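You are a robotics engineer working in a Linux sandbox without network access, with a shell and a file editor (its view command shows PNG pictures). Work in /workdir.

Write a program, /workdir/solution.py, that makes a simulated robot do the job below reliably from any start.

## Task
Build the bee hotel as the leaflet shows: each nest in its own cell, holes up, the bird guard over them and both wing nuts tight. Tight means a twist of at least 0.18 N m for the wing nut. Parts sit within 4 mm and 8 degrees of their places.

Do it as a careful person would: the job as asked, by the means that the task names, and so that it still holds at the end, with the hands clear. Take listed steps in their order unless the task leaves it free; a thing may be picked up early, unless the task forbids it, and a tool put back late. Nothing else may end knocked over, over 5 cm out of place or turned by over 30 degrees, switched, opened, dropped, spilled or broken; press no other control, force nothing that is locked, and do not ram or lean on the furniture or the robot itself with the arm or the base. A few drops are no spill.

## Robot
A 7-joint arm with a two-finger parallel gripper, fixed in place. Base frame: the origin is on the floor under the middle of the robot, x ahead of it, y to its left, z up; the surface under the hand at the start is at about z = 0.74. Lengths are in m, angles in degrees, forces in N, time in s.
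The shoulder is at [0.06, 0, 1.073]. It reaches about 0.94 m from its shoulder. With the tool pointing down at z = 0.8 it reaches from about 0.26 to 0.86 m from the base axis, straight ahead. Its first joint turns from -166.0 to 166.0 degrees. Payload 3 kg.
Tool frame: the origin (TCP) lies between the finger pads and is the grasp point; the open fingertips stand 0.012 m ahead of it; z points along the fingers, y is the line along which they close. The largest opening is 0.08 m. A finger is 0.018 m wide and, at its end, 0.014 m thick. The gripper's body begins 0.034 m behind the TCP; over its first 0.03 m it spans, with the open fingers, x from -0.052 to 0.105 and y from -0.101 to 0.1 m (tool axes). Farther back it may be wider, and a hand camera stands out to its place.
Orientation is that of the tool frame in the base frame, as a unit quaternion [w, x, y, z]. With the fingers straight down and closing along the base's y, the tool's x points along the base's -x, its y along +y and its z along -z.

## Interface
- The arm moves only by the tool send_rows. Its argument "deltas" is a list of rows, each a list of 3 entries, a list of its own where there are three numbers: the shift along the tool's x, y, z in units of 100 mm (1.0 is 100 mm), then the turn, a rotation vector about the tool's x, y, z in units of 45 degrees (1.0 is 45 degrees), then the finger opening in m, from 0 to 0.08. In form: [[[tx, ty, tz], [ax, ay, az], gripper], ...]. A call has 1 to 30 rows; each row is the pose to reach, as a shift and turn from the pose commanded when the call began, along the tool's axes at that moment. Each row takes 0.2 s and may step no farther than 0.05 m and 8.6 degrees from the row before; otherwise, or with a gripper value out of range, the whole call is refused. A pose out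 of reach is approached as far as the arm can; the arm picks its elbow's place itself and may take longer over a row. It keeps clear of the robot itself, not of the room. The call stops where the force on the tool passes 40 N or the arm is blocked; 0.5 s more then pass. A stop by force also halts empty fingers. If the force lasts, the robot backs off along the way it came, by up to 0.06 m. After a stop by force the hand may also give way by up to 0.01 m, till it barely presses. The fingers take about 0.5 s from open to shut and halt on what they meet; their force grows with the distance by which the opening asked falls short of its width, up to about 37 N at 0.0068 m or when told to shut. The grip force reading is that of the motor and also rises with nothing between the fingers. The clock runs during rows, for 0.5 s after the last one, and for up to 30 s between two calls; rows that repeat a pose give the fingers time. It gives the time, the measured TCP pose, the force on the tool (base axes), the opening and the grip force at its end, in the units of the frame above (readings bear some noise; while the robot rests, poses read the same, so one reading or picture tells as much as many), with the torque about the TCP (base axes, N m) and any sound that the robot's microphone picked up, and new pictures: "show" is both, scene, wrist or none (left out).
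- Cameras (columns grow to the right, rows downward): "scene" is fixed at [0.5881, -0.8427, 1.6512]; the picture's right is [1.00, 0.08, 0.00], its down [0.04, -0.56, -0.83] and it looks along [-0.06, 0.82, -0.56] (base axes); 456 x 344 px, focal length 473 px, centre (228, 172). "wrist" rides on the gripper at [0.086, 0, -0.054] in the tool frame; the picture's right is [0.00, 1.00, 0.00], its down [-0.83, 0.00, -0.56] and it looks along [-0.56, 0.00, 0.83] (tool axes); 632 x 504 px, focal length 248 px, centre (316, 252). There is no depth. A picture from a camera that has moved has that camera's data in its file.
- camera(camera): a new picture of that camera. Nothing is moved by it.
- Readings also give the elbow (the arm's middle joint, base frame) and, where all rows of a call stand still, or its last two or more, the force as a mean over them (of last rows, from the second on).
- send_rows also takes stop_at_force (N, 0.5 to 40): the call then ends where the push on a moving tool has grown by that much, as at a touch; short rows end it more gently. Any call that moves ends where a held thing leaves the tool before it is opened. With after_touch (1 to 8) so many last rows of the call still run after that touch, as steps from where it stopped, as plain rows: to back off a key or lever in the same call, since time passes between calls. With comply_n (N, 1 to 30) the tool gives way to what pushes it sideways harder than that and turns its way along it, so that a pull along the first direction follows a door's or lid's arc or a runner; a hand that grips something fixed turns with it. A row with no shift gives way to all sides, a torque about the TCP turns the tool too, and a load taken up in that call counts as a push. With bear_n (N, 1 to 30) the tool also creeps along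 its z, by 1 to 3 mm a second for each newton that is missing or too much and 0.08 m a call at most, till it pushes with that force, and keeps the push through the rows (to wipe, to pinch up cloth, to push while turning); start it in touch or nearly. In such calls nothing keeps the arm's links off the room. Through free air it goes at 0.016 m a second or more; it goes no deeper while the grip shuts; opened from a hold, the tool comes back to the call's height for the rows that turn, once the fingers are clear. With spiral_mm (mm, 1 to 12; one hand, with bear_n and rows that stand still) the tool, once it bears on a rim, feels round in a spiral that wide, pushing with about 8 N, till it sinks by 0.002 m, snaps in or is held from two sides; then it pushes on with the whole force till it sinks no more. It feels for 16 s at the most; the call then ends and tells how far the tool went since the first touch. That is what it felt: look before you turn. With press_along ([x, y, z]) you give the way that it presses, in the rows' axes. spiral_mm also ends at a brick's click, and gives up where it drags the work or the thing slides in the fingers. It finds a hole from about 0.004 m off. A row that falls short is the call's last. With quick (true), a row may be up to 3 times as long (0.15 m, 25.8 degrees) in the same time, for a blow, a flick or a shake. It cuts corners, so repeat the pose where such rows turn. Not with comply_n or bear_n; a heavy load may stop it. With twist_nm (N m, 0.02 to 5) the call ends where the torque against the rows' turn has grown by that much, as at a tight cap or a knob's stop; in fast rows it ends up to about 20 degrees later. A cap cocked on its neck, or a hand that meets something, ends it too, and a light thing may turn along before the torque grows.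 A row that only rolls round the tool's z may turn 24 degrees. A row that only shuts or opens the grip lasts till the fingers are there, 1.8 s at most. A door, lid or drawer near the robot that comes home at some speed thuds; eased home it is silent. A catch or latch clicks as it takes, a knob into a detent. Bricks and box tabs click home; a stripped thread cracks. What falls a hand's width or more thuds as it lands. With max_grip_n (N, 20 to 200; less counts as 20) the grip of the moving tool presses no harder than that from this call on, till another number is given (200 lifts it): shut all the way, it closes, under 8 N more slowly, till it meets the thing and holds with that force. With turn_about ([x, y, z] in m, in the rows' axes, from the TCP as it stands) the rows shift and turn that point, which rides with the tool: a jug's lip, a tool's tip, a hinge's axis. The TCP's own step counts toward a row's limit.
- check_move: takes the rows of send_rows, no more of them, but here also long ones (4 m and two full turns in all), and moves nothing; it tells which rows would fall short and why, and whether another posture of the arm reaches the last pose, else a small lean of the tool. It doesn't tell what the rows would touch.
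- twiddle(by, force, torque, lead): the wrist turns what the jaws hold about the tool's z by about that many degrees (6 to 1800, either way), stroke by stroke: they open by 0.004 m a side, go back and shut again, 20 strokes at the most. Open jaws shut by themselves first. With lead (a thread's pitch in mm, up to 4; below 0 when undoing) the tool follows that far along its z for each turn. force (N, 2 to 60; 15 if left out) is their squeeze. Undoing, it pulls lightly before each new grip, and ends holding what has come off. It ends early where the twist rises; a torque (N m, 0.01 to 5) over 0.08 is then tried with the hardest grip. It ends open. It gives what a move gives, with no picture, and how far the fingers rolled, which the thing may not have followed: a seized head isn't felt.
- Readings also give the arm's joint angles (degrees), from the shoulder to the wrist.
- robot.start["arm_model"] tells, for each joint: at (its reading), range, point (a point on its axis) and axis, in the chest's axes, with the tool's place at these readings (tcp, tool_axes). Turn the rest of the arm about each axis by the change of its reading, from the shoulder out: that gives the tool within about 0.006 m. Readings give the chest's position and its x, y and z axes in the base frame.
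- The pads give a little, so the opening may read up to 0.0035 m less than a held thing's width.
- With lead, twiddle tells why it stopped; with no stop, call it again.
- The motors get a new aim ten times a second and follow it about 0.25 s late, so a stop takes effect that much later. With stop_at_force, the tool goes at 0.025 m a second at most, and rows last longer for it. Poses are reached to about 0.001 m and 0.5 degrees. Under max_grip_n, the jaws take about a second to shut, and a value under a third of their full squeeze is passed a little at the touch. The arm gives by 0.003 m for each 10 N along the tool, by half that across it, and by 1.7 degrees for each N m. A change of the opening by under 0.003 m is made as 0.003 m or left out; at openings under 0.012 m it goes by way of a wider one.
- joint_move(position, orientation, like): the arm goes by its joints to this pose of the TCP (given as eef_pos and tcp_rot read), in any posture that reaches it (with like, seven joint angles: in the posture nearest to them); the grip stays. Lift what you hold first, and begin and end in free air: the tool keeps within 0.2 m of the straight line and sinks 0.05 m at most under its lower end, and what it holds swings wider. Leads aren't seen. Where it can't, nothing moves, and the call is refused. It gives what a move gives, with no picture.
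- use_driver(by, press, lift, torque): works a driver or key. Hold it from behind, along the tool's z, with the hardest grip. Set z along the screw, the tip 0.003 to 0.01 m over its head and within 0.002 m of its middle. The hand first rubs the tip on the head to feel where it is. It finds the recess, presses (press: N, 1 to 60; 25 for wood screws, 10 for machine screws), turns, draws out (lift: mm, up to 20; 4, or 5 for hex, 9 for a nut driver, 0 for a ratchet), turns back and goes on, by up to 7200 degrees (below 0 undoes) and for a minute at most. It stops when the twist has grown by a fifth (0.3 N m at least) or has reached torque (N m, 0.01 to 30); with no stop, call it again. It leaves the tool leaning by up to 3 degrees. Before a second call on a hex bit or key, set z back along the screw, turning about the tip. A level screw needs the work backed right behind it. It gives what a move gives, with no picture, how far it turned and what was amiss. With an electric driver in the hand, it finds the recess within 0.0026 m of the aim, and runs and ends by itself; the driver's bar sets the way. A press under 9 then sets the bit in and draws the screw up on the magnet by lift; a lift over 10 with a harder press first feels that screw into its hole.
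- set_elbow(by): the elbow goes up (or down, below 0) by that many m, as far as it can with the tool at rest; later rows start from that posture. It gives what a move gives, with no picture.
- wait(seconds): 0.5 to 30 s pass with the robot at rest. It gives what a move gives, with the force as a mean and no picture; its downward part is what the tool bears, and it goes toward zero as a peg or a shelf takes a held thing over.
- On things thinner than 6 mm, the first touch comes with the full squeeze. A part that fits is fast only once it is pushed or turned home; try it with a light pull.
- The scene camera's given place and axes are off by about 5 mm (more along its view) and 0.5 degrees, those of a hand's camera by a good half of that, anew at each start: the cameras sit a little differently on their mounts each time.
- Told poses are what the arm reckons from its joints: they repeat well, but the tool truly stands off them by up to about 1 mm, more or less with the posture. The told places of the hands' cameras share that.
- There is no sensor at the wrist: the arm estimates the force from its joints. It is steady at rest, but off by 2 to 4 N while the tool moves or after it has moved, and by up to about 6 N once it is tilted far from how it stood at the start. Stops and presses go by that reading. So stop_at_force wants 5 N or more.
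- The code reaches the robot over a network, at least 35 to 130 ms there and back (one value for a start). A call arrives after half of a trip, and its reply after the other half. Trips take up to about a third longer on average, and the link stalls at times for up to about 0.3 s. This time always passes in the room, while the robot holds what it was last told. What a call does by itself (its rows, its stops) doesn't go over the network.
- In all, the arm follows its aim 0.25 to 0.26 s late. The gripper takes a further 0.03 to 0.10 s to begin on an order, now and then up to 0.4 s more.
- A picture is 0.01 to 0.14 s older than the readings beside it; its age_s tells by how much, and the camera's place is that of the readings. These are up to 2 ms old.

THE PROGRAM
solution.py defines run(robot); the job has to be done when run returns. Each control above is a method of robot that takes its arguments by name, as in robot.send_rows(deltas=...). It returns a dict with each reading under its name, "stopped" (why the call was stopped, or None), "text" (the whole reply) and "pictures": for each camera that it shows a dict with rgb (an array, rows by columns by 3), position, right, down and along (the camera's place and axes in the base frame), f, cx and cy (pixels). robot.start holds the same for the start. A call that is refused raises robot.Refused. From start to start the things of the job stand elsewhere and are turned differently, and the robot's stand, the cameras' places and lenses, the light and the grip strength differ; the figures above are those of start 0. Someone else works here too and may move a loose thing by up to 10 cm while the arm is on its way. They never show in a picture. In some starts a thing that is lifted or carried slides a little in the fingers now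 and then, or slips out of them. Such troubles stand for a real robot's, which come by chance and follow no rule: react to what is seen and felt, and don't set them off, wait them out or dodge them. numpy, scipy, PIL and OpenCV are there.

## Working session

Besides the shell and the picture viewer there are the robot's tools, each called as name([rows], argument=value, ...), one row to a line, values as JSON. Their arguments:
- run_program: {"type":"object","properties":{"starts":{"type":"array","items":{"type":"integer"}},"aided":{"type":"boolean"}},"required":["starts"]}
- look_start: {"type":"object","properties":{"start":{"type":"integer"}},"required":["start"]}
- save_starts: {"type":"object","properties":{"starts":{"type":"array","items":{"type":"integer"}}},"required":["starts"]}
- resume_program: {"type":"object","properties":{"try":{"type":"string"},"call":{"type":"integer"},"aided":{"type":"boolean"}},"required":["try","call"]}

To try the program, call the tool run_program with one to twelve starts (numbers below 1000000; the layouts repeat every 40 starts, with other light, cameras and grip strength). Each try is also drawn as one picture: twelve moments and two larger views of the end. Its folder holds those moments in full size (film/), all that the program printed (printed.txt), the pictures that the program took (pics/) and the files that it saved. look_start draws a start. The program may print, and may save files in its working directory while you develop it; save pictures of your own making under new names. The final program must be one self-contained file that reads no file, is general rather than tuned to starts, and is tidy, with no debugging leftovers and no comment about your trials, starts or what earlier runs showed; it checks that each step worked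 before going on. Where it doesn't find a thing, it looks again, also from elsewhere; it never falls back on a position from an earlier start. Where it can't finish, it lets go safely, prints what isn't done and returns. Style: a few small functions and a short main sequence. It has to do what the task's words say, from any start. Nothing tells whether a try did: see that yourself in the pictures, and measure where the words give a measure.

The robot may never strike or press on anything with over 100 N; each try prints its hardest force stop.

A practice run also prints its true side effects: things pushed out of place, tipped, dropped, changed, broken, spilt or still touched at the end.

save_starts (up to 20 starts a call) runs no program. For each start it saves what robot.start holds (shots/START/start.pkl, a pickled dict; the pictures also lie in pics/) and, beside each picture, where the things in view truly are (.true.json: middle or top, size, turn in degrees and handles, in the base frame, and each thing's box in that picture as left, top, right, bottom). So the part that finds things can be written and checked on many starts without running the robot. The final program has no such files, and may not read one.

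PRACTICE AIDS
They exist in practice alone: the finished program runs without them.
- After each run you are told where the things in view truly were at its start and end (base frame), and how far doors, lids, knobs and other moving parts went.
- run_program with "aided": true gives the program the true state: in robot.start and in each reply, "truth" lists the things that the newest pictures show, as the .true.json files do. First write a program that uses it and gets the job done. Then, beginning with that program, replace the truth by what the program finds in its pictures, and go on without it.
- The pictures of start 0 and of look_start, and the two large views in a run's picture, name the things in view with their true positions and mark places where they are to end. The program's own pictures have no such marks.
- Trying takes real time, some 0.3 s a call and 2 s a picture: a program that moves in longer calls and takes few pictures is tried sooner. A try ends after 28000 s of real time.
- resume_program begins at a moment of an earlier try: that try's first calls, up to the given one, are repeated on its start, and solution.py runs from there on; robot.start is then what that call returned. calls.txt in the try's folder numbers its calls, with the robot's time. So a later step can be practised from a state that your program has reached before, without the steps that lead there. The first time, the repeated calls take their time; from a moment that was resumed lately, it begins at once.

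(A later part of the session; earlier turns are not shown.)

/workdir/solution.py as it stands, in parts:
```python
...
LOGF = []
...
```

```bash
cd /workdir && cat src/g_plan.py src/h_bench.py
```

```text
# ---------------------------------------------------------------- planning

ASKEW = [turn(x=roll, z=yaw) for roll, yaw in product((0, -6, 6, -10, 10), (0, -12, 12, -22, 22))]


class Obstacles:
    """The skin points of some things, and the room that they and the table leave."""

    def __init__(self, things):
        self.points = np.vstack([np.zeros((1, 3)), *(thing.skin for thing in things)])

    def room(self, shape, pose):
        local, corners = apply(inverse(pose), self.points), np.vstack(shape.corners)
        near = ((local > corners.min(0) - 30) & (local < corners.max(0) + 30)).all(1)
        return min(shape.gaps(local[near]).min(initial=30), lowest(shape, pose) - TABLE)

    def room_for_arm(self, hand, opening):
        links = posture(hand)[1]
        axis = np.vstack([beads(a, b, 50) for a, b in zip(links, links[1:])])
        arm = min(cdist(axis, self.points[::7]).min(), axis[:, 2].min() - TABLE) - 65
        return min(arm, self.room(hand_shape(round(opening)), hand))


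def lowest(shape, pose):
    return apply(pose, np.vstack(shape.corners))[:, 2].min()


def support(point, things):
    """The height of the table, or of the board or the guard where one of them lies under a point."""
    column = np.array([(*point[:2], TABLE + z) for z in np.arange(0, 28, 0.5)])
    within = [thing.shape.gaps(apply(inverse(thing.pose), column)) < 0.1 for thing in things if thing.kind in (BOARD, GUARD)]
    return max([TABLE, *(z for inner in within for z in column[inner, 2])])


def raised(pose, by):
    return shift(z=by) @ pose


def can_rise(hand, height, leeway=0):
    return all(strain(raised(hand, by)) < leeway for by in range(0, height + 1, 35))


def awkwardness(hand):
    return lean(hand) + abs(polar(hand)[5] - 45) / 15 + max(strain(hand) + 12, 0)


def picks(thing, others, daring=False):
    """The ways to reach a thing without touching anything, best first: their costs, the hand's pose on the
    thing before and after the fingers have squared it up, and the width between the fingers.
    Daring ways may come askew, take a spare grasp and stretch the arm."""
    kind, obstacles, options = thing.kind, Obstacles(others), []
    floor = max(TABLE, lowest(thing.shape, thing.pose)) + (4.5 if kind is GUARD else 1.5)
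    ways, skews = ([*kind.grasps, *kind.spare_grasps], ASKEW) if daring else (kind.grasps, [np.eye(4)])
    for twin, (grasp, width), skew in product(kind.twins, ways, skews):
        hand = thing.pose @ twin @ grasp @ skew
        if lean(hand) > 53 or abs(hand[2, 1]) > kind.most_slope:
            continue
        if sum(norm(six_of(inverse(earlier) @ hand)) < 14 for earlier in thing.tries) > 1 or not can_rise(hand, 105, 4 * daring):
            continue
        for rise in max(0, floor - lowest(hand_shape(width + 12), hand)) + np.array([0, 1.5]):
            on_pads = (abs(rise * hand[2, :3]) < (7.5, 1.6, 10)).all()
            room = obstacles.room_for_arm(raised(hand, rise), width + 12) if on_pads else -np.inf
            if room > 1.2:
                reach = inverse(thing.pose) @ raised(hand, rise)
                cost = awkwardness(hand) + 5 * max(9 - room, 0) + 50 * abs(hand[2, 1]) + 2 * norm(six_of(skew))
                options.append((cost, reach, inverse(twin) @ reach @ inverse(skew), width))
            if not -0.5 < room <= 1.2:
                break
    return sorted(options, key=lambda option: option[0])


def setting(kind, grasp, width, goal, obstacles, near=None, leeway=0):
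    """How to bring a thing in this grasp to its goal: the cost, the thing's pose, and the height
    above that pose at which the fingers have to let go. None if there is no way."""
    best = None
    for pose in (goal @ twin for twin in kind.twins if twin[2, 2] > 0):
        hand = pose @ grasp
        cost = awkwardness(hand) - lean(hand) / 2 + (0 if near is None else abs(polar(hand)[5] - polar(near)[5]))
        if lean(hand) < 63 + leeway and can_rise(hand, 140, leeway):
            for rise in range(1, kind.drop + leeway + 1, 2):
                if best and cost + 2 * rise > best[0]:
                    break
                if obstacles.room_for_arm(raised(hand, rise), width + 7) > 2:
                    best = cost + 2 * rise, pose, rise
    return best


def plan(thing, goals, others, daring=False):
    """The best way to take a thing to the first of the goals that it can be brought to, and that goal; or None."""
    obstacles, options = Obstacles(others), picks(thing, others, daring)
    for goal in goals if options else []:
        best, tried = None, {}
        for cost, reach, grasp, width in options:
            if best and cost > best[0]:
                break
            key = tuple(np.round(grasp, 1).flat)
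            if key not in tried:
                tried[key] = setting(thing.kind, grasp, width, goal, obstacles)
            if tried[key] and (not best or cost + tried[key][0] < best[0]):
                best = cost + tried[key][0], reach, grasp, width
        if best:
            return best[1:], goal
    return None


def free_places(thing, others, table):
    """A few poses on the bare table within easy reach and well away from everything; best first."""
    points, rated, places = Obstacles(others).points[::5, :2], [], []
    for radius, azimuth in product(range(430, 680, 30), range(-120, 121, 4)):
        place = SHOULDER[:2] + radius * heading(azimuth)[:2]
        room = min(norm(points - place).min(), 2 * inside(table, place), 150)
        rated.append((room - 0.05 * norm(place - thing.middle[:2]), standing(*place, TABLE, azimuth)))
    for _, place in sorted(rated, key=lambda entry: -entry[0]):
        if not places or (inside(table, spot(place)) > 30 and all(apart(place, other) > 80 for other in places)):
            places.append(place)
    return places[:4]


def cradles(things):
    """Poses of a nut that lies in a groove of the board, where it can't roll onto one wing."""
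    return [board.pose @ standing(x, y, 35.3, yaw) @ turn(x=90) @ shift(z=-11) for board in things if board.kind is BOARD
            for y, x, yaw in product((-120, -62, 0), (-60, -10), (90, 270))]


def goals_aside(thing, others, table):
    """Poses to set a thing aside in: upright, or else, for a fallen one, a step nearer to being stood up."""
    kind, obstacles, places = thing.kind, Obstacles(others), free_places(thing, others, table)

    def clear_poses(attitudes, yaws):
        poses = [place @ turn(z=yaw) @ shift(*-apply(attitude, kind.shape.middle)[:2]) @ attitude
                 for attitude, place, yaw in product(attitudes, places, yaws)]
        return [pose for pose in poses if obstacles.room(kind.shape, raised(pose, 10)) > 9]

    nearer = clear_poses([np.eye(4), *kind.slants], range(0, 360 // len(kind.twins), 45))
    yield from (goal for goal in nearer if thing.fallen or apart(goal, thing.pose) > 70)
    attitudes = [*kind.perches, *(rest.attitude for rest in kind.rests[1:])]
    goals = cradles(others) if kind is NUT else clear_poses(attitudes, (0, 180, 30, 210, -30, 150))
    for _ in range(2 if thing.fallen else 0):
        targets, nearer = nearer, []
        for goal in goals:
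            if plan(Thing(kind, goal), targets, others):
                nearer.append(goal)
                yield goal


def plan_aside(thing, others, table):
    return (plan(thing, goals_aside(thing, others, table), others)
            or plan(thing, goals_aside(thing, others, table), others, daring=True))


def plan_push(thing, others, table):
    """The hand's pose behind a fallen thing and the shift that takes the thing to where it can be picked; or None."""
    obstacles, fixed = Obstacles(others), [other for other in others if other.seat is not None or not other.kind.grasps]
    along = min((thing.pose[:3, axis] for axis in (2, 0)), key=lambda axis: round(abs(axis[2])))
    needed = min(obstacles.room(thing.shape, raised(thing.pose, 4)), 3) - 2
    height = max(thing.middle[2] - 4, lowest(thing.shape, thing.pose) + 1.5, TABLE + 1.5)
    for length, way in product((50, 90, 130, 170), bearing(along) + np.array([0, 180, 90, 270])):
        push, steps = length * heading(way), [shift(*(by * heading(way))) for by in range(0, length + 1, 10)]
        if inside(table, thing.middle + push) < 40 or not picks(Thing(thing.kind, shift(*push) @ thing.pose), fixed):
            continue
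        if any(obstacles.room(thing.shape, raised(step @ thing.pose, 4)) < needed for step in steps):
            continue
        for pitch, yaw in product((0, -25, 25), (0, 90, 180, 270)):
            hand = shift(*thing.middle[:2]) @ pointing(way + yaw, pitch)
            hand = raised(hand, height - lowest(fingers_shape(0), hand))
            while Obstacles([thing]).room(fingers_shape(0), raised(hand, 1)) < 2 or thing.shape.gaps(apply(inverse(thing.pose) @ hand, [(0, 0, 10)])) < 9:
                hand = shift(*(-2 * heading(way))) @ hand
            hand = shift(*(-4 * heading(way))) @ hand
            if all(can_rise(step @ hand, 105) and obstacles.room_for_arm(raised(step @ hand, 1), 0) > 2 for step in steps):
                return raised(hand, 1), push
    return None


def viewpoint(target, distance, spin, things):
    """A hand pose near the given spin from which the camera has a clear look at a point."""
    obstacles, ray = Obstacles(things), unit(CAMERA[:3, :3] @ (0, -0.2, 1))
    options = product(range(-90, 181, 30), (0, 15, -20, -40), (distance, distance + 70, distance + 140))
    options = sorted(options, key=lambda option: abs(option[0] - spin) + 3 * abs(option[1]) + option[2])
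    for blockers, (yaw, pitch, far) in product((things, []), options):
        axes = pointing(bearing(target - SHOULDER) + yaw, pitch)
        hand = shift(*(target - apply(axes, spot(CAMERA) + far * ray))) @ axes
        eye = spot(hand @ CAMERA)
        hidden = any(t.shape.hides(apply(inverse(t.pose), [target]), apply(inverse(t.pose), eye), -1)[0]
                     for t in blockers if t.skin[:, 2].max() > target[2] + 10 and t.kind is not CASE)
        if not hidden and strain(hand) < 0 and obstacles.room_for_arm(hand, OPEN) > 20:
            return hand
    return None


def detours(start, goal, cruise):
    """Ever wider ways from one pose to another: straight, over the top, and round near the shoulder."""
    if apart(start, goal) < 150:
        yield [goal]
    for height in cruise + np.array([0, 30, 60, 120, 180]):
        yield [*(raised(pose, max(height - pose[2, 3], 0)) for pose in (start, goal)), goal]
    for height, radius, leaning in ((cruise + 30, 740, 0), (cruise + 90, 700, 0), (cruise + 30, 800, 1),
                                    (cruise + 120, 620, 1), (1130, 520, 0), (1130, 520, 1)):
        ends = [raised(pose, np.clip(height - pose[2, 3], 0, 90)) for pose in (start, goal)]
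        tops = [from_polar(min(r, radius), azimuth, max(z, height), leaning * lean_x, leaning * lean_y, np.clip(spin, -45, 135))
                for r, azimuth, z, lean_x, lean_y, spin in map(polar, ends)]
        yield [ends[0], *tops, ends[1], goal]


# ---------------------------------------------------------------- the bench

class Bench:
    """The arm, the things that it knows of, and the one that it holds."""

    def __init__(self, robot, kinds):
        scene = camera_pose(robot.start["pictures"]["scene"])
        self.middle = spot(scene) + scene[:3, 2] * (TABLE - scene[2, 3]) / scene[2, 2]
        self.things = [Thing(kind, shift(*self.middle), lost=True) for kind in kinds]
        self.arm, self.case = Arm(robot), self.things[0]
        self.table = self.held = self.grasp = None

    def besides(self, *things):
        """The other things whose places are known."""
        return [other for other in self.things
                if other not in things and not (other if other.seat is None else self.case).lost]

    def riders(self, thing):
        return [part for part in self.things if part.seat is not None and thing is self.case]

    def travel(self, goal):
        """Goes to a pose by the first way that keeps the hand and its load clear of everything,
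        and feels its way once it is lower than the tops of the nests."""
        arm, obstacles = self.arm, Obstacles(self.besides(self.held))
        loads = [(self.held.shape, inverse(self.grasp))] if self.held else []

        def room(hand):
            return min([obstacles.room_for_arm(hand, max(arm.gap, arm.aim)),
                        *(obstacles.room(shape, hand @ pose) for shape, pose in loads)])

        def hang(hand):
            return max(hand[2, 3] - lowest(shape, hand @ pose) for shape, pose in [(hand_shape(0), np.eye(4)), *loads])

        over = raised(goal, max(0, TABLE + 97 + hang(goal) - goal[2, 3]))
        needed = min(12, 0.7 * min(room(arm.pose), room(over)) - 1.5)
        for corners in detours(arm.pose, over, TABLE + (110 if loads else 170) + max(hang(arm.pose), hang(goal))):
            poses = [pose for a, b in zip([arm.pose, *corners], corners) for pose in route(a, b, 15)]
            if room(goal) > 1.5 and all(strain(pose) < 6 and room(pose) > needed for pose in poses):
                arm.go(*corners)
                if over[2, 3] > goal[2, 3] and not arm.feel(goal):
                    raise Trouble("the hand met something on its way down")
                return
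        raise Trouble("there is no clear way for the arm")

    def look(self):
        view = self.arm.look()
        if self.held:
            self.held.pose = self.arm.pose @ inverse(self.grasp)
        return view

    def look_at(self, point, distance, spins):
        """Pictures of a point from several sides, as far as the arm gets there."""
        views = []
        for spin in spins:
            hand = viewpoint(point, distance, spin, self.besides(self.held))
            if hand is not None:
                self.travel(hand)
                views.append(self.look())
        return views

    def sweep(self, radius=570, spin=90):
        """Pictures along an arc high over the table."""
        azimuths, views = bearing(self.middle - SHOULDER) + np.linspace(-56, 52, 8), []
        for azimuth in azimuths if polar(self.arm.pose)[1] < azimuths[4] else azimuths[::-1]:
            axes, eye = pointing(azimuth + spin, 19), SHOULDER + radius * heading(azimuth) + 52 * UP
            self.travel(shift(*(eye - spot(axes @ CAMERA))) @ axes)
            views.append(self.look())
        return views

    def place(self, thing, pose):
        """Notes a thing's pose. The case stands on the table, and a fallen part is not sunk into what it lies on."""
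        thing.pose, thing.lost = raised(pose, TABLE - pose[2, 3] if thing is self.case else 0), False
        if thing.fallen:
            floor = support(thing.middle, self.besides(thing)) if thing.kind in (SPACER, NUT) else TABLE
            thing.pose = raised(pose, max(0, floor - lowest(thing.shape, pose)))
        for part in self.riders(thing):
            part.pose = thing.pose @ part.seat

    def refit(self, thing, views, across=5):
        """Brings a thing's pose up to date; tells whether the views show it about where it was."""
        slack = (across, across, 1.5 * (thing.kind is SPACER and not thing.fallen), 0, 0, 0.8 * across)
        if thing.kind is NUT:
            slack = (across, across, *((2, 6, 6) if thing.fallen else (2, 0, 0)), 2 * across)
        pose, share = tightest_fit(thing.shape, thing.pose, views, [slack, *thing.kind.upsets], self.besides(thing))
        for yaw in range(-80, 81, 20) if thing.kind is NUT and not thing.fallen and share < 0.75 else ():
            turned, merit = fit(thing.shape, thing.pose @ turn(z=yaw), views, slack, self.besides(thing))
            if merit > share + 0.04:
                pose, share = turned, merit
        expected = not thing.lost and norm(apply(pose, thing.shape.middle) - thing.middle) < 3
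        there = share > (thing.kind.least_share if expected else 0.55)
        if there:
            self.place(thing, pose)
        return there

    def expect(self, thing, views):
        if thing.seat is not None:
            self.expect(self.case, views)
        if not self.refit(thing, views):
            thing.lost, thing.seat = True, None
            raise Trouble(f"the {thing.kind.name} is not where it was")

    def discover(self, things, views, radius=650):
        """Looks in the views for those of the things that are lost, round their last places."""
        for thing in (thing for thing in things if thing.lost and views):
            found = find(thing.kind, views, self.besides(thing), self.table, thing.middle, radius, self.riders(thing))
            if found:
                self.place(thing, found.pose)

    def review(self, point):
        """Looks anew at the loose things near a point."""
        views = self.look_at(np.r_[point[:2], TABLE + 45], 300, (-45, 45, 135))
        near = [thing for thing in self.things if thing.seat is None and thing is not self.held
                and thing.kind is not LEAFLET and norm(thing.middle[:2] - point[:2]) < 220]
        for thing in near if views else []:
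            thing.lost = not self.refit(thing, views)
        self.discover(near, views, 200)

    def doubt(self, things):
        """Forgets where some things are and looks for them over the whole table."""
        views = self.sweep()
        for thing in things:
            thing.lost = True
        self.discover(things, views, 800)

    def search(self, thing):
        """Looks for a lost thing round its last place, the case and the board, and along arcs over the whole table."""
        last, board = thing.pose, next(other for other in self.things if other.kind is BOARD)
        for landmark, arc in ((thing, (570, 90)), (self.case, (480, -60)), (board, (680, 150))):
            if thing.lost:
                thing.pose = shift(*(landmark.middle - thing.middle)) @ thing.pose
                self.review(thing.middle)
            if thing.lost:
                thing.pose = last
                self.discover([thing, *self.things], self.sweep(*arc), 800)
        if thing.lost:
            raise Trouble(f"the {thing.kind.name} is nowhere to be seen")


def calibrate(case, views):
    case.pose, _ = fit(case.shape, case.pose, views, (8, 8, 0, 0, 0, 3, 3, 3, 4, 0.5, 0.5, 0.5))


def survey(bench):
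    """Finds the case and the leaflet, measures the camera's mount on the case, and finds all else."""
    case, leaflet = bench.things[:2]
    views = bench.sweep()
    bench.table = table_outline(views, bench.middle)
    bench.discover([case], views)
    bench.search(case)
    calibrate(case, views)
    bench.discover([leaflet], views)
    bench.search(leaflet)
    rounds = bench.look_at(apply(case.pose, (0, 25, 82)), 270, (150, 60, -30, -90))
    calibrate(case, rounds)
    bench.table = table_outline(views, bench.middle)
    bench.discover(bench.things, views + rounds)
    for thing in bench.things:
        bench.search(thing)
    return True
```

```bash
cd /workdir && cat src/i_handle.py src/j_main.py; cat dev/instr.py dev/off.py; ls
```

```text
# ---------------------------------------------------------------- handling

TIGHT, THREAD, NUT_DOWN = 0.3, 1.0, 136.5
MOTTLED = 0.17


def lift_clear(obstacles, shape, pose, room):
    """The least height to raise a shape by, so that it has the given room there and above."""
    return next((by + 3 for by in range(150, 0, -3) if obstacles.room(shape, raised(pose, by)) < room), 3)


def shut_on(arm, thing, width):
    arm.grip(0)
    if abs(arm.gap + 1 - width) > 3.5:
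        thing.lost = thing.seat is None
        raise Trouble(f"the fingers missed the {thing.kind.name}")


def take(bench, thing, reach, grasp, width):
    """Looks closely at a thing and shuts the fingers on it; fingers that come askew square it up."""
    arm, top = bench.arm, thing.skin[:, 2].max()
    arm.aim = OPEN
    far = bench.look_at(np.r_[thing.middle[:2], top], 240 if thing.kind in (GUARD, LONG) else 190, [polar(thing.pose @ reach)[5]])
    bench.expect(thing, far)
    above = max(top + 22 - lowest(fingers_shape(0), thing.pose @ reach),
                lift_clear(Obstacles(bench.besides(thing)), hand_shape(OPEN), thing.pose @ reach, 15))
    bench.travel(raised(thing.pose @ reach, above))
    near = [bench.look()]
    bench.expect(thing, near)
    bench.refit(thing, near + far, 2)
    hand = thing.pose @ reach
    arm.aim = min(width + max(12, 42 * abs(hand[2, 1])), OPEN)
    arm.go(raised(hand, above - 8))
    if not arm.feel(hand) and arm.pose[2, 3] > hand[2, 3] + 3.5:
        raise Trouble(f"the fingers met something at the {thing.kind.name}")
    if thing.kind is NUT and thing.fallen:
        arm.feel(raised(hand, -2))
    shut_on(arm, thing, width)
    thing.pose = hand @ inverse(grasp)


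def pick(bench, thing, reach, grasp, width):
    thing.tries += (thing.pose @ reach,)
    take(bench, thing, reach, grasp, width)
    bench.held, bench.grasp = thing, grasp
    clear = lift_clear(Obstacles(bench.besides(thing)), thing.shape, thing.pose, 8)
    bench.arm.go(raised(bench.arm.pose, 30 + min(50, clear)))


def check_grasp(bench, view):
    """Measures how the held thing sits between the fingers; tells whether the view shows it."""
    held, slacks = bench.held, ((1, 0.5, 1, 0.7, 0.7, 0.7), (5, 0.6, 7, 1.5, 8, 1.5), (18, 0.6, 10, 1.5, 14, 1.5))
    pose, share = tightest_fit(held.shape, held.pose, [view], slacks, bench.besides(held), view.hand)
    if share > 0.4:
        held.pose, bench.grasp = pose, inverse(pose) @ view.hand
    return share > 0.4


def line_up(bench, goal_of, on_case):
    """Brings the held thing just over its goal, by the camera; gives its pose at the goal and the release height."""
    held = bench.held
    for attempt in range(6):
        obstacles = Obstacles(bench.besides(held))
        way = setting(held.kind, bench.grasp, bench.arm.gap + 1, goal_of(), obstacles, bench.arm.pose if attempt else None, 5)
        if not way:
            raise Trouble(f"the {held.kind.name} can't be set down from this grasp")
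        _, pose, rise = way
        above = lift_clear(obstacles, held.shape, pose, 5) + (15 if attempt == 0 else 0)
        hand = raised(pose @ bench.grasp, max(above, rise))
        if attempt > 1 and max(apart(bench.arm.pose, hand), *abs(six_of(inverse(bench.arm.pose) @ hand)[3:])) < 0.3 * (attempt + 1):
            bench.arm.go(hand)
            return pose, rise
        (bench.arm.go if attempt else bench.travel)(hand)
        view = bench.look()
        if not check_grasp(bench, view) and on_case:
            raise Trouble(f"the {held.kind.name} does not sit in the fingers as it should")
        if on_case:
            bench.expect(bench.case, [view])
    raise Trouble(f"the {held.kind.name} does not line up")


def let_go(bench):
    arm = bench.arm
    arm.grip(arm.gap + 8)
    bench.held = None
    arm.go(raised(arm.pose, 75))


def screw(arm, press):
    """Turns the held nut down as far as the wrist goes; tells whether it got there without a rise of the twist."""
    degrees = polar(arm.pose)[5] + 85
    return arm.roll(degrees, degrees / 360 * THREAD + press, twist_nm=0.35)


def start_thread(arm):
    """Presses the held nut on its stud and gives it a first turn; gives that turn."""
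    arm.feel(raised(arm.pose, -7))
    before = bearing(arm.pose[:3, 0])
    screw(arm, 1)
    return turn(z=bearing(arm.pose[:3, 0]) - before)


def put(bench, goal_of, on_case):
    """Lowers the held thing to its goal and lets go. Where it is blocked, tries a little to the sides,
    first along the camera's line of sight, where its place in the fingers is least sure."""
    arm, held = bench.arm, bench.held
    for ahead, sideways in ((0, 0), (0, 0), (1.3, 0), (-1.3, 0), (2.6, 0), (-2.6, 0), (0, 1), (0, -1)):
        across = unit(arm.pose[:3, 1] * [1, 1, 0])
        aside = shift(*(ahead * cross(UP, across) + sideways * across))
        pose, rise = line_up(bench, lambda: aside @ goal_of(), on_case)
        start, end, pose = arm.pose, raised(pose @ bench.grasp, rise), inverse(aside) @ pose
        threading = on_case and held.kind is NUT
        if arm.feel(end) or arm.pose[2, 3] < end[2, 3] + (1.5 if threading else 4.5):
            held.pose = pose @ start_thread(arm) if threading else pose
            return let_go(bench)
        arm.go(start)
    raise Trouble(f"the {held.kind.name} does not go in")


def put_down(bench):
    """Lays the held thing on a free place, however it sits in the fingers."""
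    arm, held = bench.arm, bench.held
    for leaning, place in product((1, 0.5, 0), free_places(held, bench.besides(held), bench.table)):
        *leans, spin = polar(arm.pose)[3:]
        hand = from_polar(*polar(place)[:2], TABLE + 230, *np.multiply(leaning, leans), np.clip(spin, -75, 165))
        with suppress(Trouble):
            bench.travel(shift(*(spot(place) - apply(hand @ inverse(bench.grasp), held.shape.middle))[:2]) @ hand)
            break
    arm.feel(raised(arm.pose, TABLE + 3 - lowest(hand_shape(0), arm.pose)))
    held.pose, held.lost = arm.pose @ inverse(bench.grasp), True
    let_go(bench)


def sits_in(thing, goal):
    off = thing.middle - apply(goal, thing.shape.middle)
    tilts = [norm(six_of(inverse(goal @ twin) @ thing.pose)[3:5]) for twin in thing.kind.twins]
    return norm(off[:2]) < 3.5 and -9 < off[2] < 5 and min(tilts) < 9


def confirm(bench, thing):
    """Checks on a fresh picture that a thing is where it was put."""
    slacks = (1, 1, 6, 1, 1, 2), (4, 4, 6, 1, 1, 2)
    pose, share = tightest_fit(thing.shape, thing.pose, [bench.look()], slacks, bench.besides(thing))
    if share < 0.8 * thing.kind.least_share or not sits_in(Thing(thing.kind, pose), thing.pose):
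        raise Trouble(f"the {thing.kind.name} is not where it was put")


def mottle(views, pose, others):
    """How speckled the top of a lying nest looks; for a hidden top, a value between plain and holed."""
    view = max(views, key=lambda view: unit(spot(view.camera) - spot(pose)) @ pose[:3, 2])
    face = apply(pose, [(x, y, 90) for x, y in product(range(-18, 19), repeat=2) if np.hypot(x, y) < 21])
    face = face[view.shows(face, others)]
    if len(face) < 500 or unit(spot(view.camera) - face[0]) @ pose[:3, 2] < 0.3:
        return MOTTLED
    pairs = [face + step * unit(cross(UP, pose[:3, 2])) for step in (-1.5, 1.5)]
    left, right = sample(view.tint, view.pixels(apply(inverse(view.camera), pairs)))[..., 0]
    return (left - right).std()


def find_holes(bench, nest):
    """Looks at both ends of a fallen nest and takes the more mottled one for that with the holes."""
    ends, views = [nest.pose, nest.pose @ flipped(90)], []
    for end in ends:
        target = apply(end, (0, 0, 170))
        views += bench.look_at(target, 150, [wrap(bearing(-end[:3, 2]) - bearing(target - SHOULDER), -135)])
    if views:
        nest.pose = max(ends, key=lambda end: mottle(views, end, bench.besides(nest)))
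        bench.refit(nest, views)


def set_aside(bench, thing):
    """Moves a thing to a free place within easy reach; tells whether the hand can get at it."""
    if thing.kind in NESTS and thing.fallen:
        find_holes(bench, thing)
    way, goal = plan_aside(thing, bench.besides(thing), bench.table) or (None, None)
    if way:
        pick(bench, thing, *way)
        put(bench, lambda: goal, False)
        if thing.kind is NUT and goal[2, 2] > 0.5:
            thing.pose, thing.lost = standing(*thing.middle[:2], TABLE, 0), True
    return bool(way)


def push_free(bench, thing):
    """Pushes a fallen thing along with shut fingers; tells whether there is a way to."""
    arm, way = bench.arm, thing.fallen and plan_push(thing, bench.besides(thing), bench.table)
    if way:
        hand, push = way
        arm.grip(0)
        bench.travel(hand)
        arm.send([shift(*(share * push)) @ hand for share in np.linspace(0, 1, 20)], stop_at_force=12)
        arm.go(shift(*(-4 * unit(push))) @ arm.pose, raised(arm.pose, 100))
        thing.pose, thing.lost, arm.aim = shift(*push) @ thing.pose, True, OPEN
    return bool(way)


def make_way(bench, thing):
    """Moves a thing that can't be built in from where it is, or else a loose part that is in the hand's way."""
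    tall = [other for other in bench.besides(thing) if other.kind in (*NESTS, LONG, SHORT, SPACER) and other.seat is None]
    tall.sort(key=lambda other: other.shape.gaps(apply(inverse(other.pose), [thing.middle]))[0])
    return set_aside(bench, thing) or any(
        plan_aside(thing, bench.besides(thing, *tall[:count + 1]), bench.table) and set_aside(bench, other)
        for count, other in enumerate(tall[:4])) or push_free(bench, thing)


def build_in(bench, kind, seat):
    """Makes one move toward having a thing of the kind in the seat; gives that thing once it is there."""
    fitting = [thing for thing in bench.things if thing.kind is kind]
    loose = [thing for thing in fitting if thing.seat is None]
    for thing in [bench.case, *loose]:
        bench.search(thing)
    done = next((thing for thing in fitting if (sits_in(thing, bench.case.pose @ seat) if thing in loose
                                                else apart(thing.seat, seat) < 10)), None)
    for thing in loose:
        ready = not done and not bench.held and (kind in (SPACER, GUARD) or not thing.fallen)
        planned = ready and plan(thing, [bench.case.pose @ seat], bench.besides(thing))
        if planned:
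            pick(bench, thing, *planned[0])
    if bench.held:
        done = bench.held
        put(bench, lambda: bench.case.pose @ seat, True)
        confirm(bench, done)
    if done:
        done.seat = inverse(bench.case.pose) @ done.pose
    elif not any(make_way(bench, thing) for thing in loose):
        bench.doubt(loose)
        raise Trouble(f"the hand can't get at the {kind.name}")
    return done


def tighten(bench, nut):
    """Turns a nut down by half turns until the twist that it bears is measured to be tight. The twist is
    the change of the torque as the fingers let go, which the joints' friction doesn't enter."""
    arm, twist, (grasp, width) = bench.arm, 0.0, NUT.grasps[0]
    twin = min(NUT.twins, key=lambda twin: abs(polar(nut.pose @ twin @ grasp)[5] - 85))
    take(bench, nut, twin @ grasp, grasp, width)
    for stroke in range(30):
        if twist > TIGHT / 2 or not screw(arm, 1 if stroke == 0 else 0):
            arm.roll(8 if twist > TIGHT / 2 else 4, stride=3)
            held = arm.twist_at_rest()
            arm.grip(26)
            twist = held - arm.twist_at_rest()
        nut.pose = arm.pose @ inverse(grasp)
        nut.seat = inverse(bench.case.pose) @ nut.pose
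        if twist > TIGHT or nut.seat[2, 3] < NUT_DOWN - 3:
            break
        if polar(arm.pose)[5] < -30:
            arm.grip(50)
            arm.roll(-180, stride=23)
        shut_on(arm, nut, width)
    let_go(bench)
    if twist < TIGHT or nut.seat[2, 3] > NUT_DOWN + 4:
        raise Trouble("a wing nut is not tight")
    return True


def screw_on(bench, seat):
    nut = build_in(bench, NUT, seat)
    return nut and tighten(bench, nut)


def free_hand(bench):
    """Gets the hand empty and clear after a trouble."""
    arm, held, twisted = bench.arm, bench.held, "out of reach" in bench.arm.reply["text"]
    if held:
        arm.grip(0)
    if held and arm.gap < 2.5:
        held.pose, held.lost, bench.held = arm.pose @ inverse(bench.grasp), True, None
    if not bench.held:
        arm.grip(arm.gap + 8)
    arm.send(route(arm.pose, raised(arm.pose, np.clip(TABLE + 200 - arm.pose[2, 3], 0, 130)), 20))
    if twisted or "out of reach" in arm.reply["text"]:
        arm.unwind(from_polar(500, polar(arm.pose)[1], 1120, 0, 0, 45))
    if bench.held:
        put_down(bench)


def recover(bench):
    """Frees the hand and looks anew at the things round it; a held thing is kept while the case is sought."""
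    place = spot(bench.arm.pose)
    if not (bench.held and bench.case.lost):
        free_hand(bench)
        bench.arm.aim = OPEN
        if bench.table is not None:
            bench.review(place)


def persist(bench, step, *details):
    """Repeats a step until it tells that it is done, and recovers from its troubles unless one keeps coming back."""
    troubles, shaken = [], False
    for _ in range(30):
        try:
            if shaken:
                recover(bench)
            shaken = False
            if step(bench, *details):
                return
        except (Trouble, bench.arm.robot.Refused) as error:
            troubles, shaken = [*troubles, str(error)], True
            if troubles.count(troubles[-1]) > 7:
                break
    raise Trouble(troubles[-1] if troubles else "the parts are in each other's way")


# ---------------------------------------------------------------- the job

STUDS = (-61, 61)
STEPS = [(LONG, shift(0, 0, 12.5)), (SHORT, standing(-29, 0, 12.5, 90)), (SHORT, standing(29, 0, 12.5, 90)),
         *((SPACER, shift(0, y, 82.5)) for y in STUDS),
         (LOG, shift(0, 93.5, 12.5)), (REED, shift(0, 29, 12.5)), (PALE, shift(-58, 29, 12.5)), (RED, shift(58, 29, 12.5)),
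         (BROWN, shift(0, -29, 12.5)), (GREY, shift(-58, -29, 12.5)), (REED, shift(58, -29, 12.5)),
         (GUARD, shift(0, 0, 120.5))]
KINDS = [CASE, LEAFLET, LONG, SHORT, SHORT, BOARD, GUARD, LOG, PALE, RED, GREY, BROWN, REED, REED, NUT, NUT, SPACER, SPACER]


def give_up(bench, trouble):
    with suppress(Trouble, bench.arm.robot.Refused):
        free_hand(bench)
    left = [thing.kind.name for thing in bench.things if thing.kind.grasps and thing.seat is None]
    print(f"Not finished: {trouble}. Not built in: {', '.join(left) or 'nothing'}.")


def run(robot):
    bench = Bench(robot, KINDS)
    try:
        persist(bench, survey)
        for kind, seat in STEPS:
            persist(bench, build_in, kind, seat)
        for y in STUDS:
            persist(bench, screw_on, shift(0, y, 142))
        print("The bee hotel is built and both wing nuts are tight.")
    except Trouble as trouble:
        give_up(bench, trouble)


# ---- development instrumentation
import pickle as _pk, traceback as _tb, time as _time
np.set_printoptions(precision=2,suppress=True,linewidth=200)
_TRUTH={}; _L=open('log.txt','w'); _N=[0]; _B=[None]; _FITS=[]; _J=[]
def log(*a): print(f'[{_N[0]}]',*a,file=_L,flush=True)
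class _Robot:
    def __init__(s,r): s.r=r; s.start=r.start; s.Refused=r.Refused
    def __getattr__(s,n):
        def f(**k):
            o=getattr(s.r,n)(**k); _N[0]+=1
            if 'joint angles' in o: _J.append((_N[0],n,o['joint angles'],o['eef_pos'],o['elbow']))
            if n=='camera': s.last=o
            elif o.get('stopped') or 'out of reach' in o['text'] or 'sound' in o['text'] or 'heard' in o['text']:
                log('  CALL',n,{a:b for a,b in k.items() if a!='deltas'},'|',' ; '.join(l for l in o['text'].split('\n') if not l.startswith(('chest','elbow','tcp_rot','joints allow','time_s','truth','wrist_t','grasp_f'))).replace('the commanded pose','').replace('joint angles','j')[:330])
            return o
        return f
_KEYS={'stopped','text','time_s','eef_pos','tcp_rot','ft_force','wrist_torque','opening','grasp_force','joint angles','elbow','chest position','chest axes','pictures','mean force',"joints allow a turn about the tool's z of",'truth'}
_fit=fit; _infind=[0]
def _name(shape): return next((v.name for v in globals().values() if isinstance(v,Kind) and v.shape is shape),'?')
def fit(shape,pose,views,slack,others=(),pivot=None):
    q,sh=_fit(shape,pose,views,slack,others,pivot)
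    if not _infind[0]:
        pv=standing(*apply(pose,shape.middle),bearing(pose[:3,0])) if pivot is None else pivot
        log('   fit',_name(shape),'hand' if pivot is not None else '',f'{sh:.2f}',six_of(inverse(pv)@q@inverse(pose)@pv),[v.n for v in views])
        _FITS.append(dict(name=_name(shape),before=pose,after=q,share=sh,slack=slack,pivot=pivot,views=[(v.n,v.hand,v.gap) for v in views],mount=_B[0].arm.mount,others=[(t.kind.name,t.pose) for t in others]))
    return q,sh
_find=find
def find(kind,*a):
    _infind[0]=1; LOGF.clear(); t=_find(kind,*a); _infind[0]=0
    rows=sorted([(round(c*s*s,2),round(c,2),round(float(s),2)) for _,_,_,c,s,o in LOGF if not o])[::-1][:3]
    log('  find',kind.name,t and (t.middle.round(0),round(t.pose[2,2],1)),[tuple(map(float,r)) for r in rows]); return t
_look=Arm.look
def _lk(s):
    was=s.pose; v=_look(s); v.n=_N[0]; v.gap=s.gap; e=six_of(inverse(was)@s.pose)
    if abs(e).max()>0.7: log('   pose off',e)
    b=_B[0]; tr=s.robot.last.get('truth')
    if b and tr:
        _TRUTH[_N[0]]=tr
        for t in b.things:
            c=[x for x in tr if x['name'].endswith(t.kind.name)]
            if not c or t.kind in (CASE,LEAFLET,BOARD) or (t.lost and _N[0]<30): continue
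            m=apply(s.pose@inverse(b.grasp),t.shape.middle) if t is b.held else t.middle
            x=min(c,key=lambda x:norm(1000*np.array(x['centre'])-m)); e=1000*np.array(x['centre'])-m
            if t is b.held: log('   TRUE held',t.kind.name,'err(tool)',e@s.pose[:3,:3],'tilt',x['tilt'],'believed',round(np.degrees(np.arccos(min(1,abs((s.pose@inverse(b.grasp))[2,2])))),1))
            elif norm(e)>6 and (len(c)>1 or sum(o.kind is t.kind for o in b.things)==1): log('   TRUE off',t.kind.name,e,'at',x['centre'],'tilt',x['tilt'])
    return v
Arm.look=_lk
def _wrap(owner,name,show):
    f=getattr(owner,name) if owner else globals()[name]
    def g(*a,**k):
        t=_time.process_time()
        try: r=f(*a,**k)
        except Trouble as e: log(' TROUBLE in',name,':',e); raise
        s=show(r,*a,**k)
        if s is not None: log(s,f'({_time.process_time()-t:.1f}s)' if _time.process_time()-t>2 else '')
        return r
    setattr(owner,name,g) if owner else globals().__setitem__(name,g)
_wrap(Arm,'feel',lambda r,s,goal,*a,**k:f'  feel {r} left {spot(s.pose)-spot(goal)}')
_wrap(Arm,'grip',lambda r,s,o:f'  grip {o} gap {s.gap:.1f} f {s.reply["grasp_force"]}')
_wrap(None,'plan',lambda r,t,*a,**k:None if t not in _B[0].things else f' plan {t.kind.name} '+(f'{polar(t.pose@r[0][0])} g {spot(r[0][1])} w {r[0][2]} goal {polar(r[1])[:3]} up {r[1][2,2]:.1f}' if r else 'NONE'))
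_wrap(None,'line_up',lambda r,b,*a,**k:f'  lined up rise {r[1]} {polar(b.arm.pose)} in case {six_of(inverse(b.case.pose)@r[0])}')
_wrap(None,'build_in',lambda r,b,k,*a:f'=== build_in {k.name} {bool(r)} t={b.arm.reply["time_s"]}')
_wrap(None,'tighten',lambda r,b,*a:f'=== tighten {r} z={b.arm.pose[2,3]-75-15.5-TABLE:.1f} t={b.arm.reply["time_s"]}')
_wrap(Arm,'twist_at_rest',lambda r,s:f'  twist reading {r} gap {s.gap:.1f} z {s.pose[2,3]-15.5-TABLE:.1f}')
_wrap(Bench,'review',lambda r,s,p:f'  reviewed {p} lost {[t.kind.name for t in s.things if t.lost]}')
_wrap(None,'mottle',lambda r,v,p,o:f'  mottle {r:.3f}')
_wrap(None,'set_aside',lambda r,b,t:f'=== set_aside {t.kind.name} {r} fallen {t.fallen}')
_wrap(Arm,'unwind',lambda r,s,g:f'  unwound {s.reply["joint angles"]}')
_search=Bench.search; _miss=[0]
def _srch(s,t):
    try: _search(s,t)
    except Trouble:
        _miss[0]+=1
        if _miss[0]>1: raise RuntimeError('dev: gave up on '+t.kind.name)
        raise
Bench.search=_srch
_wrap(None,'put_down',lambda r,b:'  put down')
_init=Bench.__init__
Bench.__init__=lambda s,*a:(_init(s,*a),_B.__setitem__(0,s))[0]
_wrap(None,'recover',lambda r,b:f'=== recovered')
_wrap(None,'survey',lambda r,b,*a:f'=== surveyed, mount {six_of(inverse(CAMERA)@b.arm.mount)} bias {spot(b.arm.bias)}')
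_run=run
def run(robot):
    try: _run(_Robot(robot))
    except Exception: s=_tb.format_exc(); log(s); print(s.strip().split('\n')[-1][:200])
    b=_B[0]; _pk.dump(dict(things=[(t.kind.name,t.pose,t.seat,t.lost) for t in b.things],mount=b.arm.mount,bias=b.arm.bias,table=b.table,middle=b.middle,call=_N[0]),open('state.pkl','wb'))
    _pk.dump(_J,open('joints.pkl','wb')); _pk.dump(_FITS,open('fits.pkl','wb')); _pk.dump(_TRUTH,open('truth.pkl','wb'))
"""Offline helpers: load run pictures as Views."""
import sys,glob,json,os,pickle,time,re
sys.path.insert(0,'/workdir/dev')
for f in sorted(glob.glob('/workdir/src/*.py')): exec(compile(open(f).read(),f,'exec'))
from sheet import sheet
import truth as _t
class FakeArm:
    def __init__(s): s.mount=CAMERA; s.gap=80; s.bias=np.eye(4)
def picture(f):
    p=json.load(open(f[:-4]+'.json')); p['rgb']=cv2.imread(f)[...,::-1].copy(); return p
def mkview(p,arm,gap=80):
    arm.pose=arm.bias@camera_pose(p)@inverse(CAMERA); arm.gap=gap; v=View(p,arm); v.rgb=p['rgb']; return v
def run_dir(r): return glob.glob(f'/workdir/runs/{r}*')[0] if not os.path.isdir(r) else r
def run_views(r,which=slice(1,9),arm=None):
    arm=arm or FakeArm(); fs=sorted(glob.glob(run_dir(r)+'/pics/*_wrist.png'))[which]
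    return arm,[mkview(picture(f),arm) for f in fs]
KEY={'bee hotel case':'case','long divider':'long','short divider':'short','spacer':'spacer','pale nest block':'pale','reed bundle':'reed','red nest block':'red','grey nest block':'grey','brown nest block':'brown','nest log':'log','bird guard':'guard','wing nut':'nut'}
def true_pose(t):
    c=1000*np.array(t['centre']); n=KEY.get(t['name']); P=standing(*c,t['yaw'])
    if n=='case': return P@shift(0,-35.4,-74.5)
    if n=='spacer' and t['tilt']>45: return P@turn(x=90)@shift(z=-19)
    return P@shift(z=-{'long':35,'short':35,'spacer':19,'guard':8,'nut':11}.get(n,45))
def truths(start): return [(KEY[t['name']],true_pose(t)) for t in _t.things(start%40) if t['name'] in KEY]
def overlay(v,items,fx=2,box=None,others=()):
    pts=[v.trace(s,p,p,others)[0] for s,p in items]; allp=np.vstack(pts+[np.zeros((0,2))])
    if box is None: x0,y0,x1,y1=0,0,632,470
    elif len(box)==2:
        c=(allp.max(0)+allp.min(0))/2 if len(allp) else np.array([316,252]); x0,y0=np.clip(c-np.array(box)/2,0,np.array([632,504])-box).astype(int); x1,y1=x0+box[0],y0+box[1]
    else: x0,y0,x1,y1=box
    im=cv2.resize(v.rgb[y0:y1,x0:x1,::-1],None,fx=fx,fy=fx,interpolation=cv2.INTER_CUBIC)
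    for p in (allp+0.5-[x0,y0])*fx-0.5: cv2.circle(im,(int(round(p[0])),int(round(p[1]))),1 if fx>1.5 else 0,(255,0,255),-1)
    return im
np.set_printoptions(precision=2,suppress=True,linewidth=160)
K=dict(case=CASE,long=LONG,short=SHORT,spacer=SPACER,pale=PALE,red=RED,grey=GREY,brown=BROWN,log=LOG,reed=REED,guard=GUARD,nut=NUT,board=BOARD,leaflet=LEAFLET)
def kind_named(n): return next(v for v in globals().values() if isinstance(v,Kind) and v.name==n)
class Replay:
    def __init__(s,r):
        s.d=run_dir(r); s.F=pickle.load(open(s.d+'/fits.pkl','rb')); s.files=sorted(glob.glob(s.d+'/pics/*_wrist.png')); s.arm=FakeArm()
        s.cams=[int(l.split()[0]) for l in open(s.d+'/calls.txt') if l.split()[-1]=='camera']
        s.files=[f for f in s.files if not f.endswith('/000_wrist.png')]
    def view(s,n,hand,gap):
        p=picture(s.files[s.cams.index(n)]); s.arm.pose=hand; s.arm.gap=gap; v=View(p,s.arm); v.rgb=p['rgb']; v.n=n; v.age=p.get('age_s'); return v
    def get(s,n,name=None,k=0):
        f=[f for f in s.F if f['views'][0][0]==n and (name is None or f['name'].startswith(name))][k]; s.arm.mount=f['mount']
        f['V']=[s.view(*v) for v in f['views']]; f['shape']=kind_named(f['name']).shape; f['O']=[Thing(kind_named(a),b) for a,b in f['others']]; return f
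    def show(s,n,name=None,fx=1.5,box=None,which='after',k=0):
        f=s.get(n,name,k); im=overlay(f['V'][0],[(f['shape'],f[which])],fx,box,f['O']); cv2.putText(im,f"{n} {f['share']:.2f}",(5,20),0,0.6,(0,255,255),2); return im
def load_state(r):
    st=pickle.load(open(run_dir(r)+'/state.pkl','rb')); return [Thing(kind_named(t[0]),*t[1:]) for t in st['things']],st
def views_of(r,calls,gap=80):
    R=Replay(r); things,st=load_state(r); R.arm.mount=st['mount']; out=[]
    for n in calls:
        p=picture(R.files[R.cams.index(n)]); out.append(R.view(n,st['bias']@camera_pose(p)@inverse(CAMERA),gap))
    return out,things,st
def true_at(r,n,name):
    T=pickle.load(open(run_dir(r)+'/truth.pkl','rb')); return [x for x in T[n] if x['name'].endswith(name)]
__pycache__
data
dev
pics
runs
shots
solution.py
src
start0
view
```

```bash
cd /workdir && cat > dev/build.sh <<'EOF'
#!/bin/bash
# usage: dev/build.sh file...   (default: the clean build of all of src)
cd /workdir
if [ $# -eq 0 ]; then cat src/*.py | grep -v LOGF | python -c "
import sys,re
s=sys.stdin.read()
s=re.sub(r'\n+# -----',r'\n\n\n# -----',s).rstrip()+'\n'
sys.stdout.write(s)" > solution.py; else cat "$@" > solution.py; fi
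python -m py_compile solution.py && wc -l solution.py
EOF
dev/build.sh; python -m pyflakes solution.py 2>&1 | head; awk 'length>140{print FILENAME": "FNR": "length}' solution.py; ls runs | tail -3; grep -n "\[2[0-3][0-9]\]" runs/048_start81/log.txt | cut -c1-260 | head -90
```

```text
1618 solution.py
python3.13: No module named pyflakes
solution.py: 906: 141
solution.py: 1087: 154
048_start82
048_start83
048_start84
253:[200]   grip 0 gap 50.0 f 37.0 
254:[201]   CALL send_rows {} | eef_pos: [0.0588, 0.8397, 0.865] ; ft_force: [-1.9, 1.9, 0.4] ; mean force: [-1.56, 0.62, 0.44] ; opening: 0.0 ; j: [97.8, 64.9, -14.0, 51.8, 12.2, 49.7, 6.3] ; stopped in row 3: the held thing left the tool;  is now the measure
255:[201]  TROUBLE in build_in : a part slipped out of the fingers
256:[202]   grip 0 gap 0.0 f 28.5 
257:[203]   grip 8.0 gap 8.0 f 0.0 
258:[206]    TRUE off red nest block [ 10.18  68.3  -60.  ] at [0.069, 0.908, 0.765] tilt 90
259:[208]    TRUE off red nest block [ 10.18  68.3  -60.  ] at [0.069, 0.908, 0.765] tilt 90
260:[210]    TRUE off red nest block [ 10.18  68.3  -60.  ] at [0.069, 0.908, 0.765] tilt 90
261:[210]    fit red nest block  0.05 [-1.29  3.1  -0.    0.   -0.   -0.67] [206, 208, 210]
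262:[210]    fit reed bundle  0.53 [ 2.11 -0.59  0.   -0.    0.   -0.  ] [206, 208, 210]
263:[210]   find red nest block (array([ 69., 908., 765.]), np.float64(-0.0)) [(0.37, 0.77, 0.69), (0.15, 0.77, 0.44), (0.1, 0.38, 0.51)]
264:[210]   reviewed [ 58.8 839.7 865. ] lost [] (2.3s)
265:[210] === recovered (2.3s)
266:[213]    pose off [ 0.94 -0.35  0.14  0.22  0.    0.07]
267:[215]    pose off [-0.01 -0.07 -0.86 -0.16  0.05 -0.13]
268:[215]   mottle 0.170 
269:[215]   mottle 0.037 
270:[215]    fit red nest block  0.69 [-0.38 -1.55 -0.    0.   -0.    0.13] [213, 215]
271:[215]  plan red nest block NONE 
272:[215]  plan red nest block [870.14  89.82 765.   -17.57 -41.24 154.94] g [0. 0. 5.] w 50 goal [641.58   8.02 765.  ] up 0.0 
273:[217]    fit red nest block  0.72 [ 0.26 -0.52 -0.    0.   -0.    0.46] [217]
274:[220]   feel True left [-0.  0.  0.] 
275:[221]    fit red nest block  0.80 [-0.29  2.58 -0.    0.    0.   -0.56] [221]
276:[221]    fit red nest block  0.75 [ 0.08  0.12  0.   -0.   -0.    0.03] [221, 217]
277:[223]   CALL send_rows {'stop_at_force': 8.0} | eef_pos: [0.0618, 0.8686, 0.7644] ; ft_force: [0.2, 1.6, 0.5] ; opening: 0.0619 ; j: [97.7, 78.8, -16.5, 51.4, -31.6, 12.9, -115.8] ; the forearm leant on something, up to 13 N ; stops so far: 1 ; stopped in 
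278:[223]   feel False left [-0.59  0.6  -0.6 ] 
279:[224]   grip 0 gap 51.7 f 36.7 
280:[228]   feel True left [0. 0. 0.] 
281:[229]    pose off [ 1.72 -1.45 -5.23  0.07  0.74 -0.14]
282:[229]    TRUE held red nest block err(tool) [-6.65  0.04 11.  ] tilt 111 believed 89.3
283:[229]    TRUE off brown nest block [ 60.27 -18.08 -20.  ] at [0.375, 0.831, 0.765] tilt 90
284:[229]    fit red nest block hand 0.09 [ 0.34 -0.29  0.49 -0.03  0.04 -0.13] [229]
285:[229]    fit red nest block hand 0.44 [  1.69  -0.06  -3.84   0.01 -21.37  -0.12] [229]
286:[229]    fit red nest block hand 0.46 [  2.07   0.03  -0.5    1.47 -18.31  -0.01] [229]
287:[231]    pose off [-0.3   0.69  2.18  0.14 -0.1  -0.23]
288:[231]    TRUE held red nest block err(tool) [2.2  0.35 3.84] tilt 94 believed 89.9
289:[231]    TRUE off brown nest block [ 60.27 -18.08 -20.  ] at [0.375, 0.831, 0.765] tilt 90
290:[231]    fit red nest block hand 0.51 [ 0.77 -0.26  0.79 -1.28 -0.5   0.24] [231]
291:[231]    fit red nest block hand 0.95 [ 3.95 -0.07  2.23 -0.08 -4.74 -0.19] [231]
292:[233]    pose off [-0.62  0.01  1.9  -0.11 -0.57  0.34]
293:[233]    TRUE held red nest block err(tool) [ 1.22  0.3  -0.35] tilt 90 believed 89.4
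294:[233]    TRUE off brown nest block [ 60.27 -18.08 -20.  ] at [0.375, 0.831, 0.765] tilt 90
295:[233]    fit red nest block hand 0.93 [ 0.02  0.05 -0.01 -0.06  0.02 -0.11] [233]
296:[234]   lined up rise 1 [641.52   7.96 769.4  -49.59   3.28  85.8 ] in case [-125.69 -469.8    25.    101.41   41.11 -101.41] 
297:[235]   feel True left [0. 0. 0.] 
298:[236]   grip 57.8 gap 57.8 f 0.1 
299:[237] === set_aside red nest block True fallen True 
300:[237] === build_in red nest block False t=416.2 
301:[239]    TRUE off brown nest block [ 60.27 -18.08 -20.  ] at [0.375, 0.831, 0.765] tilt 90
```

run_program(starts=[85,86])

```text
start 85: the program ran to its end; ended at 985 s after 596 calls; force stops 0; side effects: none; picture: runs/049_start85/film.png
truly, at the start (base frame, m): bee hotel case middle [0.455, 0.539, 0.814], turned -46.0 degrees; long divider middle [0.571, 0.267, 0.79], turned -48.0 degrees; short divider middle [0.506, 0.246, 0.79], turned -48.0 degrees; spacer middle [0.705, 0.433, 0.759], turned 120.0 degrees; short divider middle [0.463, 0.208, 0.79], turned -48.0 degrees; spacer middle [0.59, 0.454, 0.759], turned 72.0 degrees; pale nest block middle [0.37, 0.704, 0.785], turned -140.0 degrees; reed bundle middle [0.078, 0.773, 0.785], turned -53.0 degrees; red nest block middle [0.341, 0.353, 0.785], turned 85.0 degrees; grey nest block middle [0.013, 0.694, 0.785], turned -28.0 degrees; brown nest block middle [0.231, 0.716, 0.785], turned 52.0 degrees; reed bundle middle [0.189, 0.633, 0.785], turned -17.0 degrees; nest log middle [0.254, 0.518, 0.785], turned -57.0 degrees; bird guard middle [0.67, 0.35, 0.748], turned -48.0 degrees; wing nut middle [0.611, 0.13, 0.772], turned -48.0 degrees; wing nut middle [0.567, 0.092,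 0.772], turned -48.0 degrees
truly, at the end (base frame, m): bee hotel case middle [0.454, 0.539, 0.814], turned -46.0 degrees; long divider middle [0.429, 0.514, 0.788], turned -46.0 degrees; short divider middle [0.45, 0.494, 0.788], turned -136.0 degrees; spacer middle [0.385, 0.472, 0.842], turned 40.0 degrees; pale nest block middle [0.41, 0.576, 0.798], turned -137.0 degrees; reed bundle middle [0.451, 0.535, 0.798], turned 6.0 degrees; red nest block middle [0.49, 0.493, 0.798], turned 134.0 degrees; grey nest block middle [0.369, 0.535, 0.798], turned -46.0 degrees; brown nest block middle [0.409, 0.494, 0.798], turned -46.0 degrees; reed bundle middle [0.45, 0.452, 0.798], turned -63.0 degrees; nest log middle [0.496, 0.579, 0.798], turned -102.0 degrees; bird guard middle [0.429, 0.514, 0.869], turned -46.0 degrees; wing nut middle [0.385, 0.472, 0.888], turned -85.0 degrees; wing nut middle [0.537, 0.436, 0.751], turned -81.0 degrees; divider board middle [0.545, 0.203, 0.754], turned -48.0 degrees
Not finished: the hand can't get at the wing nut. Not built in: wing nut.

start 86: the program ran to its end; ended at 797 s after 474 calls; force stops 0; side effects: none; picture: runs/049_start86/film.png
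truly, at the start (base frame, m): bee hotel case middle [0.379, 0.487, 0.814], turned -48.0 degrees; long divider middle [0.497, 0.196, 0.79], turned -45.0 degrees; short divider middle [0.434, 0.171, 0.79], turned -45.0 degrees; spacer middle [0.606, 0.396, 0.759], turned 90.0 degrees; short divider middle [0.393, 0.13, 0.79], turned -45.0 degrees; spacer middle [0.276, 0.314, 0.759], turned -76.0 degrees; pale nest block middle [0.04, 0.667, 0.785], turned 171.0 degrees; reed bundle middle [0.207, 0.366, 0.785], turned 19.0 degrees; red nest block middle [0.038, 0.802, 0.785], turned -133.0 degrees; grey nest block middle [0.226, 0.625, 0.785], turned 15.0 degrees; brown nest block middle [0.112, 0.743, 0.785], turned 32.0 degrees; reed bundle middle [0.164, 0.559, 0.785], turned -160.0 degrees; nest log middle [0.128, 0.441, 0.785], turned -141.0 degrees; bird guard middle [0.601, 0.28, 0.748], turned -50.0 degrees; wing nut middle [0.544, 0.061, 0.772], turned -45.0 degrees; wing nut middle [0.503, 0.02, 0.772], turned -45.0 degrees
truly, at the end (base frame, m): bee hotel case middle [0.379, 0.486, 0.814], turned -47.0 degrees; long divider middle [0.353, 0.462, 0.788], turned -48.0 degrees; short divider middle [0.373, 0.441, 0.788], turned -137.0 degrees; spacer middle [0.309, 0.421, 0.842], turned 124.0 degrees; spacer middle [0.399, 0.504, 0.842], turned -59.0 degrees; pale nest block middle [0.336, 0.524, 0.798], turned 133.0 degrees; reed bundle middle [0.372, 0.399, 0.798], turned 37.0 degrees; red nest block middle [0.414, 0.438, 0.798], turned -137.0 degrees; grey nest block middle [0.293, 0.487, 0.798], turned 43.0 degrees; brown nest block middle [0.332, 0.443, 0.798], turned -48.0 degrees; reed bundle middle [0.375, 0.483, 0.798], turned -56.0 degrees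; nest log middle [0.422, 0.525, 0.798], turned 161.0 degrees; bird guard middle [0.353, 0.462, 0.869], turned -47.0 degrees; wing nut middle [0.398, 0.504, 0.888], turned -68.0 degrees; wing nut middle [0.308, 0.421, 0.888], turned -77.0 degrees; leaflet middle [0.555, 0.651, 0.873], turned -51.0 degrees
The bee hotel is built and both wing nuts are tight.
```

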